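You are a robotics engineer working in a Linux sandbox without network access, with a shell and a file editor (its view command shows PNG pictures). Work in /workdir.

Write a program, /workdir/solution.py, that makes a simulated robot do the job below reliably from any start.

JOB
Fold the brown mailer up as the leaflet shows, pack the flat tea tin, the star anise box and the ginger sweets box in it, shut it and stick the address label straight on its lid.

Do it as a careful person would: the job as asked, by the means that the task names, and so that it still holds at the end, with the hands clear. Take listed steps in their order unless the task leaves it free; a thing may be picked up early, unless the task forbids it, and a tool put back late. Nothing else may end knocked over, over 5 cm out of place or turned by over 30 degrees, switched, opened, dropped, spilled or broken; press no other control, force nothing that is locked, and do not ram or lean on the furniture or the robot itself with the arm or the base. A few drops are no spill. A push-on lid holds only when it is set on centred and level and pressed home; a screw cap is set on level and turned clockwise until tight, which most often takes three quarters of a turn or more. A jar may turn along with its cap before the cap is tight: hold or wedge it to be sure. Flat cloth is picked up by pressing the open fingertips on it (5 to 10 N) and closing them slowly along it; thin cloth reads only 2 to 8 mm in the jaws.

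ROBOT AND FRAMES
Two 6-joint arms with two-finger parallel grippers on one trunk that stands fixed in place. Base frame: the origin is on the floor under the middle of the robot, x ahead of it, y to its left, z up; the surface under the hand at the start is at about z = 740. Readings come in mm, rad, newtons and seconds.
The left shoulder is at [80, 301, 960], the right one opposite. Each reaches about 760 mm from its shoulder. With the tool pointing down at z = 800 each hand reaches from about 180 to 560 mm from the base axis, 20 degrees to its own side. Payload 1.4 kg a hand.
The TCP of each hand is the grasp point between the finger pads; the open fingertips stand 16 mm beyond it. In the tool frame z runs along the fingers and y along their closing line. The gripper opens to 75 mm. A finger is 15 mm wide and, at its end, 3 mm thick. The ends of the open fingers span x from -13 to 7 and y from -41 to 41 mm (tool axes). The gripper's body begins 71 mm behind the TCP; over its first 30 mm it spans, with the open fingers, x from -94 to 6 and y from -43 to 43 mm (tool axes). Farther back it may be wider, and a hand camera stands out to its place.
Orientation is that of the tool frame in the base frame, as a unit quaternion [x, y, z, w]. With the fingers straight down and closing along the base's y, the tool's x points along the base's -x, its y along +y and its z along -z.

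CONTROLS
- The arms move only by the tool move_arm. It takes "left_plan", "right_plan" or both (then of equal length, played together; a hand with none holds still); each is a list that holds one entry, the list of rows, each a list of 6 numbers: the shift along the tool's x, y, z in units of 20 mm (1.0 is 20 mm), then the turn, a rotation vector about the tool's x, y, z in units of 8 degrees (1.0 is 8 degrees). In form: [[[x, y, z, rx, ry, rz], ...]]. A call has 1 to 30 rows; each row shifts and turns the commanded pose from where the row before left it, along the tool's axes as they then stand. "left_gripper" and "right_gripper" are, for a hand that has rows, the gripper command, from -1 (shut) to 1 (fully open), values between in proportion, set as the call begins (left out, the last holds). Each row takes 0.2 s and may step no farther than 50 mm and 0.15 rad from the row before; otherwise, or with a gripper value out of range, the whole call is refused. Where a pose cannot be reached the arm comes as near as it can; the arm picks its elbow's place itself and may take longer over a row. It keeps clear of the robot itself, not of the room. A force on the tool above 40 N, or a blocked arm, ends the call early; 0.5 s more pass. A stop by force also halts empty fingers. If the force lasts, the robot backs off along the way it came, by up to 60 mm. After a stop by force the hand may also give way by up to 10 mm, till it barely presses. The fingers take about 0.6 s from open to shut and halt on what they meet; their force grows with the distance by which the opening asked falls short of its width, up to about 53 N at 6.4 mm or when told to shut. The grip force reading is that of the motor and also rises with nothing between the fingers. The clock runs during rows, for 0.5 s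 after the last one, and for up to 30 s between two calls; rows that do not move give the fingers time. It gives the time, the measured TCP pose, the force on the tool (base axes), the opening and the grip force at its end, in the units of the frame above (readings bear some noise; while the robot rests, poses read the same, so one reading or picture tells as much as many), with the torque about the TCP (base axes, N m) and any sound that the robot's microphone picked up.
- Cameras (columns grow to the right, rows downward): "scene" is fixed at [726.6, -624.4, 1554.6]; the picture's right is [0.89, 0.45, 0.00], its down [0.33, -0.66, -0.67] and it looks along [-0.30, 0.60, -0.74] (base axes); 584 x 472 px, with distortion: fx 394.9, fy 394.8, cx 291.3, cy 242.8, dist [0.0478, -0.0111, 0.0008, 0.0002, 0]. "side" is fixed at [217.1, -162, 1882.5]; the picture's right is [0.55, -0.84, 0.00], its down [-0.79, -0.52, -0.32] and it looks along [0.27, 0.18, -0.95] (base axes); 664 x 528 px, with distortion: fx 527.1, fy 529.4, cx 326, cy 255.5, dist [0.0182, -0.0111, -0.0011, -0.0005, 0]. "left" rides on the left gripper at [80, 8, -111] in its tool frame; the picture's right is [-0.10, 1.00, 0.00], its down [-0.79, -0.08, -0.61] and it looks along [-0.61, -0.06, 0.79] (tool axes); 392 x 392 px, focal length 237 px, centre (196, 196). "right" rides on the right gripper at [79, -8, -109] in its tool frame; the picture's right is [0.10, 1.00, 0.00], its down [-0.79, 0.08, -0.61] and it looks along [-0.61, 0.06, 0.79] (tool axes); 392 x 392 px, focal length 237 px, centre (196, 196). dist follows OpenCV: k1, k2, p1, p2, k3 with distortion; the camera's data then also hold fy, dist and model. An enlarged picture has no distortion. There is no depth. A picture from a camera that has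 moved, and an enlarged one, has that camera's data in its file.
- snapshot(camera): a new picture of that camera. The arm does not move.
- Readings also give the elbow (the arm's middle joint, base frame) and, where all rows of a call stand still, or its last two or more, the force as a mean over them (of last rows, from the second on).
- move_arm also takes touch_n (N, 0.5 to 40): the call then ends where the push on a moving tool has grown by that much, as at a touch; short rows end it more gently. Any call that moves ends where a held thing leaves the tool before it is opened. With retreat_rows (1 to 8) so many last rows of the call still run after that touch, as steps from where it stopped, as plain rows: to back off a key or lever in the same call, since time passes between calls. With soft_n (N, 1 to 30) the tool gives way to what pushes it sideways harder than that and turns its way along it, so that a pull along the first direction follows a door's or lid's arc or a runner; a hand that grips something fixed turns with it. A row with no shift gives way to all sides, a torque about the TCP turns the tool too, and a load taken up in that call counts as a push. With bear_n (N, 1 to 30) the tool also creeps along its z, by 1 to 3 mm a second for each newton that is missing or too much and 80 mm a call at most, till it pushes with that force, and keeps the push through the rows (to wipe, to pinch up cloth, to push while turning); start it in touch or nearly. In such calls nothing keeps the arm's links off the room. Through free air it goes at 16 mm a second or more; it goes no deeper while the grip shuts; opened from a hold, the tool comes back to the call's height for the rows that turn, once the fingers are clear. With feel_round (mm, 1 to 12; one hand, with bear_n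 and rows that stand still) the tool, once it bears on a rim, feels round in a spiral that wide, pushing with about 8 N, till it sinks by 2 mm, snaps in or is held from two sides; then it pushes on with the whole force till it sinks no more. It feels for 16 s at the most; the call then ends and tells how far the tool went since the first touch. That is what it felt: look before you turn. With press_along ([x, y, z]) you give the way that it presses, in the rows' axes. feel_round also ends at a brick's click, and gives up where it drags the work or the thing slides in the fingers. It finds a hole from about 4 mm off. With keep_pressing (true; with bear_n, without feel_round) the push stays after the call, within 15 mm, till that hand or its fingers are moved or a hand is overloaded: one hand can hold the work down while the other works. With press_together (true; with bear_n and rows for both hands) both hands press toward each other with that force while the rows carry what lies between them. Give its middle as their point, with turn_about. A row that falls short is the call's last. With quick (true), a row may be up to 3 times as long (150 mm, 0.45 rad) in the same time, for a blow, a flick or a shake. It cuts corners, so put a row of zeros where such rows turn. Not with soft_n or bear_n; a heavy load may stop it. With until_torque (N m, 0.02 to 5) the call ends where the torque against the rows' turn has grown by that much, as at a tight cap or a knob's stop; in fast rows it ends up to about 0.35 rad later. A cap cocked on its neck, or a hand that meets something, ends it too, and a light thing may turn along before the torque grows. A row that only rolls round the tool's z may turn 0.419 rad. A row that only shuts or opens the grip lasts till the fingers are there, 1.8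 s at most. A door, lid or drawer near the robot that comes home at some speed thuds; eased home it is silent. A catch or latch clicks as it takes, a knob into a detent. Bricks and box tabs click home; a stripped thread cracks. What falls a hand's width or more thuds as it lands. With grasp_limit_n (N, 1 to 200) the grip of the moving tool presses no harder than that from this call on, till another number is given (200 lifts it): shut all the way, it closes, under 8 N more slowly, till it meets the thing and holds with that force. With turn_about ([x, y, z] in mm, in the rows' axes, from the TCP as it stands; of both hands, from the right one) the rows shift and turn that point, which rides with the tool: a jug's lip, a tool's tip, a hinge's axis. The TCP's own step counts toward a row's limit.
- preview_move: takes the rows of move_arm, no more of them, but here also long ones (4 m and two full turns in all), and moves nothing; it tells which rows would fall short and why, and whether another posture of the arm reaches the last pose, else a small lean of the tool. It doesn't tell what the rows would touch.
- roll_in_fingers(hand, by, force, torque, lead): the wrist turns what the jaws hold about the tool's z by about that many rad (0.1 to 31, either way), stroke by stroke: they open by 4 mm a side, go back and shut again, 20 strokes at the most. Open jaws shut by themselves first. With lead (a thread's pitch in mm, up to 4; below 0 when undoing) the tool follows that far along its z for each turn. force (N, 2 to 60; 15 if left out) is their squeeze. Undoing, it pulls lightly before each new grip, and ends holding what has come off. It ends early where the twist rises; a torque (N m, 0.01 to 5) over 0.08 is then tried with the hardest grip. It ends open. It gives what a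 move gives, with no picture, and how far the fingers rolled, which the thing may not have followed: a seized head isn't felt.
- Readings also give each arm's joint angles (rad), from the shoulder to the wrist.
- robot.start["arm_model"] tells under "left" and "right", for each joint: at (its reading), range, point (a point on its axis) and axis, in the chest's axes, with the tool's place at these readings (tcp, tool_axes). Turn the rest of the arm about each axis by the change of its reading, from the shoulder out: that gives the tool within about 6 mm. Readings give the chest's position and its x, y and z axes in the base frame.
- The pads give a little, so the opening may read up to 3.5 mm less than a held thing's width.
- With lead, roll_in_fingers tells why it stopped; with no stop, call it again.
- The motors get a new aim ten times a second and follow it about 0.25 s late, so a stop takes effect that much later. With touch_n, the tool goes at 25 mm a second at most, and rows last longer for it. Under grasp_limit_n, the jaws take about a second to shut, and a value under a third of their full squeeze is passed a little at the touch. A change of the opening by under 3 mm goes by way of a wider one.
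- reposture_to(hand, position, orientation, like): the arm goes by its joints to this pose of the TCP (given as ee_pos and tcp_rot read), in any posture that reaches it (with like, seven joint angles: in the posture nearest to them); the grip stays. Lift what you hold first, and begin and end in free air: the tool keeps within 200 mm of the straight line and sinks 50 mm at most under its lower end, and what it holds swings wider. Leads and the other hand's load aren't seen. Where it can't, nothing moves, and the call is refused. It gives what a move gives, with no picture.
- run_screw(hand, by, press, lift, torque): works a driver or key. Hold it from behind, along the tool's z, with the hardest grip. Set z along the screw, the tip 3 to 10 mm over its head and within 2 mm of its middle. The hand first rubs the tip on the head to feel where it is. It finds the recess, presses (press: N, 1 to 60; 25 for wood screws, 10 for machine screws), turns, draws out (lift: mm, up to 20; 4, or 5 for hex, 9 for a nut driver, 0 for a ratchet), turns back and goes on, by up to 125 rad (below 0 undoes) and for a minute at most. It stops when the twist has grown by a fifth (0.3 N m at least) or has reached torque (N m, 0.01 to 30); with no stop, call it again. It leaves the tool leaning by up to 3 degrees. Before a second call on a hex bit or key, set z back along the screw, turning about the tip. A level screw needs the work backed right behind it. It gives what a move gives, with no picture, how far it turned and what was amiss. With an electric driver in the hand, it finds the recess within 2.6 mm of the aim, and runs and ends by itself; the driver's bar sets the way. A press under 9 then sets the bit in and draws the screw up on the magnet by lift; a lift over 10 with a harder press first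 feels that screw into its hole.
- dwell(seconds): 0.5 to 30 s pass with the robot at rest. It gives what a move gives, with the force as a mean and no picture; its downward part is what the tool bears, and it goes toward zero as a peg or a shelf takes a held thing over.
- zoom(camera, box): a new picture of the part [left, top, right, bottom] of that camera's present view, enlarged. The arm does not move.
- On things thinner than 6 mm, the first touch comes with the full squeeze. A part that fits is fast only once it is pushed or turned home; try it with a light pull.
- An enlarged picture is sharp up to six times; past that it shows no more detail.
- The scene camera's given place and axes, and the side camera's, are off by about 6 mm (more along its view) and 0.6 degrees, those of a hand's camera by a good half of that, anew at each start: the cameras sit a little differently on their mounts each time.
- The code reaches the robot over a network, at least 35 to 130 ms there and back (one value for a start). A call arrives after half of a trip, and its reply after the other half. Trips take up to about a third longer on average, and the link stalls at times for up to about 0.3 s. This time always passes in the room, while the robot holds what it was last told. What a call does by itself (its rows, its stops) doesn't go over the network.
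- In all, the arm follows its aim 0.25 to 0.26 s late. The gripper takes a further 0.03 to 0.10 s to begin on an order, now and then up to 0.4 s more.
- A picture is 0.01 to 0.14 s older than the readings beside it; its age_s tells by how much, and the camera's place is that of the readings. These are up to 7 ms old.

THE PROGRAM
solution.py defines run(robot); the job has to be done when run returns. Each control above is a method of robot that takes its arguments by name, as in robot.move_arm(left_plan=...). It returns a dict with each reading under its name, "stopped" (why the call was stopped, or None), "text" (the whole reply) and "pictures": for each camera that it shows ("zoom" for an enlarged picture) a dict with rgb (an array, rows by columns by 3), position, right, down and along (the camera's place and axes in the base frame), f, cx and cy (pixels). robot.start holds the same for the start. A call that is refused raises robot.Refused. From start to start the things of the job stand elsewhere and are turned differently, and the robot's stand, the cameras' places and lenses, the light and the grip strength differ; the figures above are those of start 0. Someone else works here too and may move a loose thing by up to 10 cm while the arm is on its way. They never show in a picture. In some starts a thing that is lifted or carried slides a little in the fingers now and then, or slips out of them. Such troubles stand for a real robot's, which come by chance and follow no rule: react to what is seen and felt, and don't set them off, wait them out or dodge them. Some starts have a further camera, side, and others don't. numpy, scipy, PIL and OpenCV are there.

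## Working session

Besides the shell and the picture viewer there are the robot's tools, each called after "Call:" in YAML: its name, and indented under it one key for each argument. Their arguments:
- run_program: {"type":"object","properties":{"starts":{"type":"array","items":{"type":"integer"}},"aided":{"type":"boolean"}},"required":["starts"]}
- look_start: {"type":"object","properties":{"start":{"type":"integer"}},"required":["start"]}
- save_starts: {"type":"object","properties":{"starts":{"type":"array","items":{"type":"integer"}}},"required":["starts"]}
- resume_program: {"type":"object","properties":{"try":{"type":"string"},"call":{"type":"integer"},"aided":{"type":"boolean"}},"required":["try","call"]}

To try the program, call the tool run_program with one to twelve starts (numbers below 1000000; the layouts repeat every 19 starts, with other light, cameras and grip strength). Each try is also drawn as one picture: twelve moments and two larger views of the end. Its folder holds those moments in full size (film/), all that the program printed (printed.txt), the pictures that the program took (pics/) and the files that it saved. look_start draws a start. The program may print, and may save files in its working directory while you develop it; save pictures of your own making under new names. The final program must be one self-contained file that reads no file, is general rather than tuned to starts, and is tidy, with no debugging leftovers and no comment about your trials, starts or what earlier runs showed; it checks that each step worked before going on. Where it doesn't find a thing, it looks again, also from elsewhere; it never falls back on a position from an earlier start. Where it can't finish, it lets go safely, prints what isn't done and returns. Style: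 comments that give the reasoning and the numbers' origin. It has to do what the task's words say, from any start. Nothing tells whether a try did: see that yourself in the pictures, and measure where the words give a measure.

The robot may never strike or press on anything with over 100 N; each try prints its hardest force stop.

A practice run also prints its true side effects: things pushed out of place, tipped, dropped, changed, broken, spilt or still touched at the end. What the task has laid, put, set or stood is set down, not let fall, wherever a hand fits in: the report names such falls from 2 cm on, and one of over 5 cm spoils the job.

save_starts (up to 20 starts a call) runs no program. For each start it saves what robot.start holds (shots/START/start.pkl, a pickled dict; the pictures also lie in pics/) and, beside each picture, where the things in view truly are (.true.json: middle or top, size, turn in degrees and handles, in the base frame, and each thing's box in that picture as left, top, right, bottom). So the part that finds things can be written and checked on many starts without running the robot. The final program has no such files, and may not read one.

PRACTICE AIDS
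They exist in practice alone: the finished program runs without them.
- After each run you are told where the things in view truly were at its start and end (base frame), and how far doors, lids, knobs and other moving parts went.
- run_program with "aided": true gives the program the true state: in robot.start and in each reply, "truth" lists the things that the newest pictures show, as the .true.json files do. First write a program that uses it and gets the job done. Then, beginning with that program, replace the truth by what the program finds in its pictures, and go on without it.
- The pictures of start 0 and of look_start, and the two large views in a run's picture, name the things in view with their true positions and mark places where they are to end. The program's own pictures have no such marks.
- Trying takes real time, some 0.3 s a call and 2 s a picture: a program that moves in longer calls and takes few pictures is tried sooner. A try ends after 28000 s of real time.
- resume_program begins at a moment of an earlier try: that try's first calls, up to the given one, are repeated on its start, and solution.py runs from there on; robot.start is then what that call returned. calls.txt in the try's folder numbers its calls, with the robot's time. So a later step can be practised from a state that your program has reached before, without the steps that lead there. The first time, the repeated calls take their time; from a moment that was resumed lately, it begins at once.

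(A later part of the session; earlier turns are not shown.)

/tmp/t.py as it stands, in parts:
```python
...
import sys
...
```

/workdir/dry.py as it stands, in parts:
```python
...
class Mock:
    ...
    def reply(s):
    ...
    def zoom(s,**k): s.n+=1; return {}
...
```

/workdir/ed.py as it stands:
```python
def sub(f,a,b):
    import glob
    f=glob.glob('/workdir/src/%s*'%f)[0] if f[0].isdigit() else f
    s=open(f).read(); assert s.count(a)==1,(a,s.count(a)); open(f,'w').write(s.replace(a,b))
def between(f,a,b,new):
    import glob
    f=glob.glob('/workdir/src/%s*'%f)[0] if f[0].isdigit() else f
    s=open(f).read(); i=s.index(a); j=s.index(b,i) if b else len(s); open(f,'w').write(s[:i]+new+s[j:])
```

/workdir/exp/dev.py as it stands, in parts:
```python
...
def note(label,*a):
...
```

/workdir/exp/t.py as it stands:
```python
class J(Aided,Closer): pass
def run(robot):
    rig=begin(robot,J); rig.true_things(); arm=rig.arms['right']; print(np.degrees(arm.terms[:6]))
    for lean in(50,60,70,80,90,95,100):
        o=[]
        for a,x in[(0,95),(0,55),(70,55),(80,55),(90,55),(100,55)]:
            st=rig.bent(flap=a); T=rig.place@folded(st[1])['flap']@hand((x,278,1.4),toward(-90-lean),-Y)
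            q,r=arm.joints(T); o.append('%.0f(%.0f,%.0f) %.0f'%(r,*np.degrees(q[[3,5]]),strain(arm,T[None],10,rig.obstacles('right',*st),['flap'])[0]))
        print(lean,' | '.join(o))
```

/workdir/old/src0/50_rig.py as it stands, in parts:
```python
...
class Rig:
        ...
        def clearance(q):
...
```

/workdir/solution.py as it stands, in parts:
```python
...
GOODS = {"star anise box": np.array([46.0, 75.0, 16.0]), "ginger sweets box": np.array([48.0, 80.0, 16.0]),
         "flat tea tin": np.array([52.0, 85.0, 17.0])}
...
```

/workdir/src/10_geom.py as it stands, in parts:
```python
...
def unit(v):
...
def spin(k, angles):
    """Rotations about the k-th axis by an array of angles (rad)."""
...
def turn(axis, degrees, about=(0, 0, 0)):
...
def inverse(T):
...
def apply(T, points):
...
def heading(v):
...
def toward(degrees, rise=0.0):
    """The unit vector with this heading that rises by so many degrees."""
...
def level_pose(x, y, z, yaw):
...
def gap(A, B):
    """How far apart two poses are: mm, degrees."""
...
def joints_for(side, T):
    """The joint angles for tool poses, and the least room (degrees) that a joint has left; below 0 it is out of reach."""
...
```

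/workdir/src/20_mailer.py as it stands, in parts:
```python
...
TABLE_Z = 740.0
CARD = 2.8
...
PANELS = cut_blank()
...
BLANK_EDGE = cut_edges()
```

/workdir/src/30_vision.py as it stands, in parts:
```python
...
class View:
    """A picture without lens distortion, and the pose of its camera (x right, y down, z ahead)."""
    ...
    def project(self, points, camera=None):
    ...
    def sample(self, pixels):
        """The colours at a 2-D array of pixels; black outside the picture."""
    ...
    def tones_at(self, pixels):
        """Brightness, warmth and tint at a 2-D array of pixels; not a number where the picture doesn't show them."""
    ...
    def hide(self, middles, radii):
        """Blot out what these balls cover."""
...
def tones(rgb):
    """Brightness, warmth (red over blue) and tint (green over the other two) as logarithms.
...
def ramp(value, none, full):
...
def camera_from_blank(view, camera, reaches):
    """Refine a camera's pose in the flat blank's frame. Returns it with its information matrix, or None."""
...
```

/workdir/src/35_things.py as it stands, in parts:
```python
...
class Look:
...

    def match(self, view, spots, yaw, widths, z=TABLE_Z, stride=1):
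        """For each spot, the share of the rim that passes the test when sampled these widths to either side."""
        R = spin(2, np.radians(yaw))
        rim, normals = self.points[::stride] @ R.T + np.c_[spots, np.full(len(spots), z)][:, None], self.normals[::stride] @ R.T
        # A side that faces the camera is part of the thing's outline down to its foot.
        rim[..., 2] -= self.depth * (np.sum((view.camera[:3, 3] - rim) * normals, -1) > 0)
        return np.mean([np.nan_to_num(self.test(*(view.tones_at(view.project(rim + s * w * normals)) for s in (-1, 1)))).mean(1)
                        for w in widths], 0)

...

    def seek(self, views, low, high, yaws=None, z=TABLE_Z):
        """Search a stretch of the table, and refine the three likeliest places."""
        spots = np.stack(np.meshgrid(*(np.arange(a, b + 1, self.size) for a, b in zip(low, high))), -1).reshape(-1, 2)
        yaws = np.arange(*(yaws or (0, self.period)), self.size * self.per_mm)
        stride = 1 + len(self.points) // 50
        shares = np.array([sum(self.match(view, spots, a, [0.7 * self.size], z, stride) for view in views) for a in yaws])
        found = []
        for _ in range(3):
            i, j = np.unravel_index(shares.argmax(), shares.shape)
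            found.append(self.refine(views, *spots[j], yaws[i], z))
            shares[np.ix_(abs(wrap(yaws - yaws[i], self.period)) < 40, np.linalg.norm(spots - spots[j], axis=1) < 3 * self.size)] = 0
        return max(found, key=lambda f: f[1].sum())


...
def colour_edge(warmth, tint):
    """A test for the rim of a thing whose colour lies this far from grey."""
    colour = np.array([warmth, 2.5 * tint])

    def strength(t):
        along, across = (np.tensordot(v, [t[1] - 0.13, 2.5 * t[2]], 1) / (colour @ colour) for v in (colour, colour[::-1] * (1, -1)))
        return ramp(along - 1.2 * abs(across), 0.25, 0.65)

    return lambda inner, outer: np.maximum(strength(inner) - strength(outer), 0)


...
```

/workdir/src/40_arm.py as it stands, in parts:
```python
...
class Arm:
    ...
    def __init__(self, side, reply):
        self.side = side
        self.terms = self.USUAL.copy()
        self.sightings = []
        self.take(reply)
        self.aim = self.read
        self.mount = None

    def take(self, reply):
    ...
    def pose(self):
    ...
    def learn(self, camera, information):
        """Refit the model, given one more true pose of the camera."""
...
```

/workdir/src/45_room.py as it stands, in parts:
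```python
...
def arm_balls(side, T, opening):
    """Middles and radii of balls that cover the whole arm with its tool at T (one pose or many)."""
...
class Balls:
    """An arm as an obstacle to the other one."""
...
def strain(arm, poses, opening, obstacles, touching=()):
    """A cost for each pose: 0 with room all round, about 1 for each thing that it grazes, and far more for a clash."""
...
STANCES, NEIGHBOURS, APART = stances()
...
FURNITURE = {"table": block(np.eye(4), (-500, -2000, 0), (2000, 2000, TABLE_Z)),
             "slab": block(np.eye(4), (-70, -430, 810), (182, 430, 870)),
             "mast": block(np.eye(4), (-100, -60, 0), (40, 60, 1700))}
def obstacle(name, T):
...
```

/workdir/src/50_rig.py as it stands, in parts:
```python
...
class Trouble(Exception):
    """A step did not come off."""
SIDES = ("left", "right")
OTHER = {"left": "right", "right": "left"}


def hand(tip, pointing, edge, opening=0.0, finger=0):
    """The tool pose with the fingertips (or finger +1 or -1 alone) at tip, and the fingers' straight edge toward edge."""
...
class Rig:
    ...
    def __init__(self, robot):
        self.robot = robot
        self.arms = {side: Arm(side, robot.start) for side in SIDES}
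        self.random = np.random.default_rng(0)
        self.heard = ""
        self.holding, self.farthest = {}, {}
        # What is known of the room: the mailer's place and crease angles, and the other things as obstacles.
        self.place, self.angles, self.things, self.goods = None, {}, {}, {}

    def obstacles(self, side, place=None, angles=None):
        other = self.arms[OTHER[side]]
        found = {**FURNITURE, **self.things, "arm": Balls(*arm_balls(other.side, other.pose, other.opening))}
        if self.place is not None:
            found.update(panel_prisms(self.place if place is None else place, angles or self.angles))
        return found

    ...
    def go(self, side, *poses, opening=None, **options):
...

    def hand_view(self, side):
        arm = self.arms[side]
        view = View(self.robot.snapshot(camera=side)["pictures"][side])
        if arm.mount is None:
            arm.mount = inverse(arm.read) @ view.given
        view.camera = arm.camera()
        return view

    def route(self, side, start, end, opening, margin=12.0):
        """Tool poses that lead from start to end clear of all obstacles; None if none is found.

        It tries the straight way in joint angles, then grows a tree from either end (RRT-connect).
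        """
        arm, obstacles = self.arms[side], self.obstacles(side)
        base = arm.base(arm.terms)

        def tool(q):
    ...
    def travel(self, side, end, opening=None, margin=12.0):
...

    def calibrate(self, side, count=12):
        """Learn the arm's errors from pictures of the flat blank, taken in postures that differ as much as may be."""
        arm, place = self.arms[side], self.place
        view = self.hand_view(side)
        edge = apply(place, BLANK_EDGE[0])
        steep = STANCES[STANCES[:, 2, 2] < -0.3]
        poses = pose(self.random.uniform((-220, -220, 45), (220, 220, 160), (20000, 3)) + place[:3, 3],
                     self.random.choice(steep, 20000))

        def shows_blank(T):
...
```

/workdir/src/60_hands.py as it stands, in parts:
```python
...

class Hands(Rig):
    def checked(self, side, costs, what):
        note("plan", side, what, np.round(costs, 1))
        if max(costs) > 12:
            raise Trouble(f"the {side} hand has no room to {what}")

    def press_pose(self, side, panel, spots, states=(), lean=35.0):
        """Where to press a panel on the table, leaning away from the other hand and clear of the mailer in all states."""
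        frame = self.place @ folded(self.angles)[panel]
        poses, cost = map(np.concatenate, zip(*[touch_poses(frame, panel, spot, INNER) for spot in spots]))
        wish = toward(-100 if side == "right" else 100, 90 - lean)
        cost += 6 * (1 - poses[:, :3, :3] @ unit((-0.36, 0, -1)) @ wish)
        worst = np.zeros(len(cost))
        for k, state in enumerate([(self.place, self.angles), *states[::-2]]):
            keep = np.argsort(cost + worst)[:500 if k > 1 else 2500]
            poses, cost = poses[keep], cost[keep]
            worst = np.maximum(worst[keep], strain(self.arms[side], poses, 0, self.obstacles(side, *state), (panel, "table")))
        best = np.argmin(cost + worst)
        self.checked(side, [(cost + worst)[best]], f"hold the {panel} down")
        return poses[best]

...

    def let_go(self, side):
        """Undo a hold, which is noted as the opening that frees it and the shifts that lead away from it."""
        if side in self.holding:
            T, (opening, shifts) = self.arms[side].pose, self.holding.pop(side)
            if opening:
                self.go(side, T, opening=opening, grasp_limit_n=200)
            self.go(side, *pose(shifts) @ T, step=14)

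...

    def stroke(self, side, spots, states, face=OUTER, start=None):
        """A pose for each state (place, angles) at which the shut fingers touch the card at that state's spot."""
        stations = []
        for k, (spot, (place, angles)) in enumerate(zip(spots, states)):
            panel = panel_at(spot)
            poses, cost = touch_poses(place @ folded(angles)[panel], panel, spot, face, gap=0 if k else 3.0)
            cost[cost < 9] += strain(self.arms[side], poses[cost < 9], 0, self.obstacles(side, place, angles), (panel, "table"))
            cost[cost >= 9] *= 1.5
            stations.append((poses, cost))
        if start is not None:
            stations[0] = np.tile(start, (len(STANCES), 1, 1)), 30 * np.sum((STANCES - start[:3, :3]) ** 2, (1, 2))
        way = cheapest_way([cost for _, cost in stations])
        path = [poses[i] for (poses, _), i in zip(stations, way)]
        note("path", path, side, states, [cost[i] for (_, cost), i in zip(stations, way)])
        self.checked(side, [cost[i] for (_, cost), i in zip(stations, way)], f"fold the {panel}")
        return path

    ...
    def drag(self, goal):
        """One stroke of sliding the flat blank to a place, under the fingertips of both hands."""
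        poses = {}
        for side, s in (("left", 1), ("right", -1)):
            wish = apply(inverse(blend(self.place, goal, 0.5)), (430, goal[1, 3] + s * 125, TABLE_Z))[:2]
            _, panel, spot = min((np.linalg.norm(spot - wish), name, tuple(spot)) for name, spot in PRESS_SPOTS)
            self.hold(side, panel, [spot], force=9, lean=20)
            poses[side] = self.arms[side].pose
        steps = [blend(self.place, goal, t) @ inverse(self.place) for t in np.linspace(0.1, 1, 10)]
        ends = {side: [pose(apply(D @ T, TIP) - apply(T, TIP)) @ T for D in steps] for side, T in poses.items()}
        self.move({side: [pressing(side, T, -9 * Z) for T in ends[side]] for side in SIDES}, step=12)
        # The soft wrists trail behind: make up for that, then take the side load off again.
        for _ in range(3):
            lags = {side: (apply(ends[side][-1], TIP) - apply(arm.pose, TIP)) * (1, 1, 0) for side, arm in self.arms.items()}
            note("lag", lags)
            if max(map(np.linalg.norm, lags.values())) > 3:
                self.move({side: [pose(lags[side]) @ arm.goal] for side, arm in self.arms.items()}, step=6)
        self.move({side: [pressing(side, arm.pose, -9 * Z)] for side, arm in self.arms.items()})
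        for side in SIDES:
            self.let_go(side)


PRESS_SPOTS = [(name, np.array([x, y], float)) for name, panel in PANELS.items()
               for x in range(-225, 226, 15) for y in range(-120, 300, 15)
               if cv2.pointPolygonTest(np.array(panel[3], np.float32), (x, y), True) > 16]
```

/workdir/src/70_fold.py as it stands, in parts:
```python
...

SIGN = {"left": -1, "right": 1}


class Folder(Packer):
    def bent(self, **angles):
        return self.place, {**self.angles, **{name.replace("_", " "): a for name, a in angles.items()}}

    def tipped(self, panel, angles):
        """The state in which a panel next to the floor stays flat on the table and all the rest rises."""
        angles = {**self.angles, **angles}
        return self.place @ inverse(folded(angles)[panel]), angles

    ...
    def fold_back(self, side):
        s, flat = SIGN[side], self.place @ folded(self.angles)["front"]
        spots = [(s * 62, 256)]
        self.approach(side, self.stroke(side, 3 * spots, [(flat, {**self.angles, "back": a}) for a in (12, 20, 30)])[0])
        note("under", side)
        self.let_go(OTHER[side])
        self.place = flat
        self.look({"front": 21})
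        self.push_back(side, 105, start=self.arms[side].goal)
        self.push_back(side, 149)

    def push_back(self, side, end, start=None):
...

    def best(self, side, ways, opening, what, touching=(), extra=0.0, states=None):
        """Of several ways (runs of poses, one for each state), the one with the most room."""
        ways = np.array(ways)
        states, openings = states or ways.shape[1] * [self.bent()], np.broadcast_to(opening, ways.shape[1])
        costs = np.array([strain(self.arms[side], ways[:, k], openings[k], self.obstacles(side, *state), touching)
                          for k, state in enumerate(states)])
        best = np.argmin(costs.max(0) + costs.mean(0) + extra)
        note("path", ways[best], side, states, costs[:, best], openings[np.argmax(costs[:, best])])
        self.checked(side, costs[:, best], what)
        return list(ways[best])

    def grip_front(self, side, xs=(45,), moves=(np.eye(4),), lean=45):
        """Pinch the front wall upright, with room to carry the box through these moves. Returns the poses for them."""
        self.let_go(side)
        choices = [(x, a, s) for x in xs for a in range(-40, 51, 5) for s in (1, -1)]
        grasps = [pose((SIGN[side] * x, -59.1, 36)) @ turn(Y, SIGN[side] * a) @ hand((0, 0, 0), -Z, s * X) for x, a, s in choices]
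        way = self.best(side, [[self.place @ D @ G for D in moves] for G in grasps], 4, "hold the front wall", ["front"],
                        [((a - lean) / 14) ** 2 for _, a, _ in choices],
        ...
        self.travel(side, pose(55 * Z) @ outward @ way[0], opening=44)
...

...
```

```bash
cd /workdir; python3 - <<'E'
from ed import *
between('50','    def hand_view','    def route','')
between('50','\n    def calibrate',None,'')
sub('50','''        # What is known of the room: the mailer's place and crease angles, and the other things as obstacles.
        self.place, self.angles, self.things, self.goods = None, {}, {}, {}
''','''        # What is known of the room: the mailer's place and crease angles, and the poses of the other things.
        self.place, self.angles, self.things = None, {}, {}
''')
sub('50','''        found = {**FURNITURE, **self.things, "arm": Balls(*arm_balls(other.side, other.pose, other.opening))}
''','''        found = {**FURNITURE, "arm": Balls(*arm_balls(other.side, other.pose, other.opening))}
        found.update({name: obstacle(name, T) for name, T in self.things.items()})
''')
sub('40','''        self.mount = None
''','''        self.mount = inverse(self.read) @ View(reply["pictures"][side]).given if side in reply.get("pictures", {}) else None
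''')
sub('60','class Hands(Rig):','class Hands(Scout):')
between('60','    def checked','    def press_pose','')
between('60','    def let_go','    def stroke','')
between('70','    def bent','    def tipped','')
between('70','    def best','    def grip_front','')
sub('70','''        self.push_back(side, 149)
''','')
E
cat >> src/50_rig.py <<'E'

    def let_go(self, side):
        """Undo a hold, which is noted as the opening that frees it and the shifts that lead away from it."""
        if side in self.holding:
            T, (opening, shifts) = self.arms[side].pose, self.holding.pop(side)
            if opening:
                self.go(side, T, opening=opening, grasp_limit_n=200)
            self.go(side, *pose(shifts) @ T, step=14)

    def bent(self, **angles):
        """A state of the mailer: its place and its crease angles."""
        return self.place, {**self.angles, **angles}

    def checked(self, side, costs, what):
        note("plan", side, what, np.round(costs, 1))
        if max(costs) > 12:
            raise Trouble(f"the {side} hand has no room to {what}")

    def best(self, side, ways, opening, what, touching=(), extra=0.0, states=None):
        """Of several ways (runs of poses, one for each state), the one with the most room."""
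        ways = np.array(ways)
        states, openings = states or ways.shape[1] * [self.bent()], np.broadcast_to(opening, ways.shape[1])
        costs = np.array([strain(self.arms[side], ways[:, k], openings[k], self.obstacles(side, *state), touching)
                          for k, state in enumerate(states)])
        best = np.argmin(costs.max(0) + costs.mean(0) + extra)
        note("path", ways[best], side, states, costs[:, best], openings[np.argmax(costs[:, best])])
        self.checked(side, costs[:, best], what)
        return list(ways[best])
E
cat > src/55_sight.py <<'E'


# ---------------------------------------------------------------- looking round

# Where the mailer is folded, its front toward the robot: both wrists have the most room there.
WORK_PLACE = level_pose(410, 100, TABLE_Z, -84)
# Where a free hand keeps its camera: near the body and high up, out of the other hand's way.
PERCH = {"left": np.array([215.0, 370.0, 1040.0]), "right": np.array([215.0, -170.0, 1040.0])}
# The part of the table that is searched for each thing, and the turns that it may have.
HAUNTS = {"blank": ((260, -300), (640, 420)), "feeder": ((220, -560), (680, -80), (-180, 0)),
          "leaflet": ((500, -620), (860, -60), (-135, -45)), **{name: ((200, -60), (830, 700)) for name in GOODS}}
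CARD_RGB = np.array([160.0, 128.0, 90.0])


class Scout(Rig):
    def __init__(self, robot):
        super().__init__(robot)
        # For each fixed camera a first view, whose pose is put right later; for each camera the gains that undo its cast.
        self.fixed = {name: View(picture) for name, picture in robot.start.get("pictures", {}).items() if name in ("scene", "side")}
        self.gains = {}

    def masked(self, view):
        for side, arm in self.arms.items():
            view.hide(*arm_balls(side, arm.pose, arm.opening))
        return view

    def hand_view(self, side):
        view = View(self.robot.snapshot(camera=side)["pictures"][side], self.gains.get(side, 1.0))
        view.camera = self.arms[side].camera()
        return self.masked(view)

    def fixed_view(self, name, middle=None, radius=300.0):
        """A fixed camera's whole picture, or the part round a point enlarged."""
        first = self.fixed[name]
        size = np.array(first.tones.shape[1::-1])
        half = size if middle is None else first.K[0, 0] * radius / np.linalg.norm(middle - first.camera[:3, 3]) * size / size[0]
        if half[0] > 0.45 * size[0]:
            picture = self.robot.snapshot(camera=name)["pictures"][name]
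        else:
            at = np.clip(first.project(middle), half + 1, size - half - 1)
            picture = self.robot.zoom(camera=name, box=np.r_[at - half, at + half].tolist())["pictures"]["zoom"]
        view = View(picture, self.gains.get(name, 1.0))
        view.camera = first.camera @ inverse(first.given) @ view.given
        return self.masked(view)

    def aim_camera(self, side, target, spot=None):
        """Bring a hand's camera to about this spot, with the target just clear of the shut fingers in its picture."""
        arm, spot = self.arms[side], PERCH[side] if spot is None else spot
        shifts = np.array([(x, y, z) for x in (-40, 0, 40, 80) for y in (-90, -45, 0, 45, 90) for z in (-50, 0, 50)])
        poses = []
        for camera in spot + shifts:
            ahead = unit(target - camera)
            T = hand((0, 0, 0), ahead, -toward(heading(ahead))) @ turn(Y, 19)
            poses.append([pose(camera - (T @ arm.mount)[:3, 3]) @ T])
        T, = self.best(side, poses, 0, "look", extra=np.sum((shifts / 130) ** 2, 1))
        if max(gap(T, arm.goal)) > 0.5 or arm.opening > 3:
            self.travel(side, T, opening=0)

    def watch(self, side, target, spot=None):
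        self.aim_camera(side, target, spot)
        return self.hand_view(side)

    def park(self, *sides):
        for side in sides:
            self.let_go(side)
            self.aim_camera(side, apply(WORK_PLACE, (0, 35, 45)))

    def balance(self, name, view):
        spots = apply(self.place, [(*spot, CARD) for _, spot in PRESS_SPOTS])
        pixels = view.project(spots)[None]
        on_card = view.tones_at(pixels)[1] > 0.3
        if on_card.sum() > 20:
            self.gains[name] = self.gains.get(name, 1.0) * CARD_RGB / np.percentile(view.sample(pixels)[on_card], 70, axis=0)

    def find_blank(self):
        """Find the flat blank, and correct the fixed cameras by it. All later poses are reckoned from this place."""
        for attempt in range(3):
            views = [self.fixed_view(name) for name in self.fixed]
            views += [self.hand_view(side) for side in SIDES if attempt == 2]
            self.place, shares = LOOKS["blank"].seek(views, *HAUNTS["blank"])
            note("blank", shares * 100)
            if shares.max() > 0.25:
                break
            self.place = None
            for side, s in SIGN.items():
                self.aim_camera(side, WORK_PLACE[:3, 3], PERCH[side] - (1 - attempt) * s * 200 * Y)
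        else:
            raise Trouble("the flat mailer is not to be seen")
        self.angles = dict.fromkeys(list(PANELS)[1:], 0.0)
        for name, first in self.fixed.items():
            view = self.fixed_view(name, apply(self.place, 80 * Y))
            fit = camera_from_blank(view, inverse(self.blank_in(view)) @ view.camera, (10, 5, 3, 2))
            if fit:
                view.camera = self.place @ fit[0]
                first.camera = view.camera @ inverse(view.given) @ first.given
                self.balance(name, view)
                note("fixed", name, np.array(gap(first.camera, first.given)))

    def blank_in(self, view):
        """Where a camera that is some degrees off sees the blank."""
        spot, yaw = self.place[:2, 3], heading(self.place[:3, 0])
        return LOOKS["blank"].seek([view], spot - 88, spot + 88, (yaw - 14, yaw + 15))[0]

    def calibrate(self, side, low, high, count):
        """Learn the arm's errors from pictures of the flat blank, taken in postures that differ as much as may be."""
        arm, place, known = self.arms[side], self.place, len(self.arms[side].sightings)
        edge = apply(place, BLANK_EDGE[0][::4])
        poses = pose(self.random.uniform(low, high, (12000, 3)), self.random.choice(STANCES[STANCES[:, 2, 2] < -0.3], 12000))

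        def shows_blank(T):
            # The lower half of the picture is filled by the gripper.
            local = apply(inverse(T @ arm.mount), edge)
            slopes = local[:, :2] / np.maximum(local[:, 2:], 1)
            slopes = slopes[(abs(slopes - (0, -0.38)) < (0.76, 0.39)).all(1)]
            return len(slopes) >= 33 and np.linalg.eigvalsh(np.cov(slopes.T))[0] >= 0.175 ** 2

        poses = np.array([T for T in poses[joints_for(side, poses)[1] > 8] if shows_blank(T)]).reshape(-1, 4, 4)[:800]
        stations = poses[clearance(side, poses, 75, self.obstacles(side)) > 28][:200]
        if len(stations) < count:
            raise Trouble(f"the {side} hand can't get a view of the blank")
        postures = joints_for(side, stations)[0] * [2.5, 1.5, 1, 1, 1.5, 1]
        chosen = [int(np.argmax(stations[:, 2, 3]))]
        while len(chosen) < count + 4:
            chosen.append(int(np.argmax(np.linalg.norm(postures[:, None] - postures[chosen], axis=2).min(1))))
        order, rest = chosen[:1], chosen[1:count]
        while rest:
            order.append(min(rest, key=lambda i: abs(postures[i] - postures[order[-1]]).max()))
            rest.remove(order[-1])
        for i in order + chosen[count:]:
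            way = self.route(side, arm.goal, stations[i], 75, margin=25)
            if way is None or not self.go(side, *way, way[-1], opening=75, step=42.0, swing=8.2):
                continue
            view = self.hand_view(side)
            seen_at = self.blank_in(view) if len(arm.sightings) < 5 else place
            fit = camera_from_blank(view, inverse(seen_at) @ view.camera, (18, 12, 6, 3, 2))
            if fit:
                view.camera = place @ fit[0]
                note("learn", side, gap(view.camera, arm.camera()), arm.learn(view.camera, fit[1]))
                if side not in self.gains:
                    self.balance(side, view)
            if len(arm.sightings) == known + count:
                return
        raise Trouble(f"the {side} hand's camera can't make out the blank")

    def survey(self, side, names):
        """Find these things on one hand's half of the table, from more and more places till all are seen."""
        s, missing = -SIGN[side], list(names)
        views = [self.fixed_view(name) for name in self.fixed if name in self.gains]
        for y, near, far in ((320, (370, 390), (620, 300)), (150, (340, 260), (600, 140)), (480, (360, 560), (600, 520))):
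            views += [self.watch(side, np.array([x, s * aim, TABLE_Z]), np.array([190, s * y, 1080])) for x, aim in (near, far)]
            for name in list(missing):
                T, shares = LOOKS[name].seek(views, *HAUNTS[name])
                note("found", name, T, shares)
                if shares.max() > (0.17 if name == "leaflet" else 0.4):
                    self.things[name] = T
                    missing.remove(name)
            note("views", "survey", views)
            if not missing:
                return
        if missing != ["leaflet"]:
            raise Trouble("not to be seen: the " + ", the ".join(missing))
E
python3 - <<'E'
from ed import *
sub('70','''SIGN = {"left": -1, "right": 1}


class''','class')
sub('50','''OTHER = {"left": "right", "right": "left"}
''','''OTHER = {"left": "right", "right": "left"}
SIGN = {"left": -1, "right": 1}
''')
between('60','\n\nPRESS_SPOTS',None,'')
open('src/20_mailer.py','a').write('''PRESS_SPOTS = [(name, np.array([x, y], float)) for name, panel in PANELS.items()
               for x in range(-225, 226, 15) for y in range(-120, 300, 15)
               if cv2.pointPolygonTest(np.array(panel[3], np.float32), (x, y), True) > 16]
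''')
between('35','    def match','    def seek','''    def match(self, view, spots, yaw, z, width, shares, most):
        """For each spot, how much of the rim passes the test when sampled at these shares of a width to either side."""
        R, stride = spin(2, np.radians(yaw)), 1 + len(self.points) // most
        rim, normals = self.points[::stride] @ R.T + np.c_[spots, np.full(len(spots), z)][:, None], self.normals[::stride] @ R.T
        # A side that faces the camera is part of the thing's outline down to its foot.
        rim[..., 2] -= self.depth * (np.einsum("ijk,jk->ij", view.camera[:3, 3] - rim, normals) > 0)
        pixels = view.project(rim)
        across = view.project(rim + width * normals) - pixels
        # Colours bleed over some three pixels.
        across *= np.maximum(1, 3 / (np.hypot(across[..., :1], across[..., 1:]) + 1e-9))
        return np.mean([np.nan_to_num(self.test(view.tones_at(pixels - s * across), view.tones_at(pixels + s * across))).mean(1)
                        for s in shares], 0)

    def refine(self, views, x, y, yaw, z=TABLE_Z):
        """Climb to the best match. Returns its pose, and the share of the rim that each view shows there."""
        around = np.array([(i, j) for i in range(-2, 3) for j in range(-2, 3)])
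        for step in np.geomspace(self.size / 3, 0.3, 7):
            spots, yaws = (x, y) + step * around, yaw + step * self.per_mm * np.arange(-2, 3)
            shares = np.array([[self.match(view, spots, a, z, 2.5 * step, (0.3, 0.65, 1), 120) for a in yaws] for view in views])
            i, j = np.unravel_index(shares.sum(0).argmax(), shares.shape[1:])
            (x, y), yaw = spots[j], yaws[i]
        return level_pose(x, y, z, yaw), shares[:, i, j]

''')
sub('35','''        stride = 1 + len(self.points) // 50
        shares = np.array([sum(self.match(view, spots, a, [0.7 * self.size], z, stride) for view in views) for a in yaws])
''','''        # A first pass at three turns thins the spots out.
        for tried, keep in ((yaws[len(yaws) // 6::len(yaws) // 3], 500), (yaws, None)):
            shares = np.array([sum(self.match(view, spots, a, z, self.size, [0.7], 40) for view in views) for a in tried])
            order = np.argsort(-shares.max(0))[:keep]
            spots, shares = spots[order], shares[:, order]
''')
between('35','    colour = np.array([warmth','    return lambda inner','''    a, b = (float(c / (warmth ** 2 + (2.5 * tint) ** 2)) for c in (warmth, 2.5 * tint))

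    def strength(tone):
        u, v = tone[1] - 0.13, 2.5 * tone[2]
        return ramp(a * u + b * v - 1.2 * abs(b * u - a * v), 0.2, 0.65)

''')
E
python3 /tmp/t.py 0 > /tmp/o0 & python3 /tmp/t.py 1 >/tmp/o1; wait; sort -n /tmp/o0 /tmp/o1 | cut -c1-210 | head -8
```

```text
0 | blan 4,-1,-0 (10,46) 0.9s | feed 7,-1,-0 (25,93) 0.3s | leaf 700,-220,-84 (24,38) 0.5s | star 22,4,3 (61,23) 0.9s | ging 5,0,2 (6,81) 0.4s | flat 22,12,3 (61,0) 0.7s
1 | blan -7,-2,0 (19,36) | feed 4,1,0 (95,31) | leaf 594,-270,-110 (32,20) | star -5,-4,-1 (62,65) | ging -5,-6,-3 (45,66) | flat -8,-6,-2 (19,54)
2 | blan -3,4,0 (28,21) | feed -4,8,3 (76,36) | leaf 712,-270,-84 (29,8) | star -5,-1,-0 (24,59) | ging -5,0,0 (7,55) | flat -1,15,-6 (66,5)
3 | blan -4,-6,1 (34,19) | feed -0,-8,-3 (42,56) | leaf 575,-446,-71 (2,26) | star -8,-2,1 (62,8) | ging -3,-3,-0 (77,53) | flat 0,-1,0 (76,47)
4 | blan -1,2,0 (46,40) | feed 1,4,1 (58,87) | leaf 649,-294,-83 (6,42) | star -3,-1,-0 (73,0) | ging -2,-2,-1 (76,41) | flat -3,-2,0 (65,0)
5 | blan -4,4,-1 (49,3) | feed 4,-3,-0 (21,91) | leaf 602,-430,-89 (1,35) | star -3,-0,-1 (88,0) | ging -3,-1,-1 (87,26) | flat 3,-6,-0 (19,80)
6 | blan 13,-19,-1 (53,5) | feed 13,-14,-0 (97,54) | leaf 670,-438,-101 (33,0) | star -1,-7,-0 (5,62) | ging -1,-4,0 (2,75) | flat -3,-5,-0 (14,61)
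7 | blan -15,5,0 (50,4) | feed -10,11,1 (98,38) | leaf 720,-267,-96 (35,0) | star -2,-17,-89 (20,48) | ging 3,1,-2 (9,62) | flat 5,1,1 (6,50)
```

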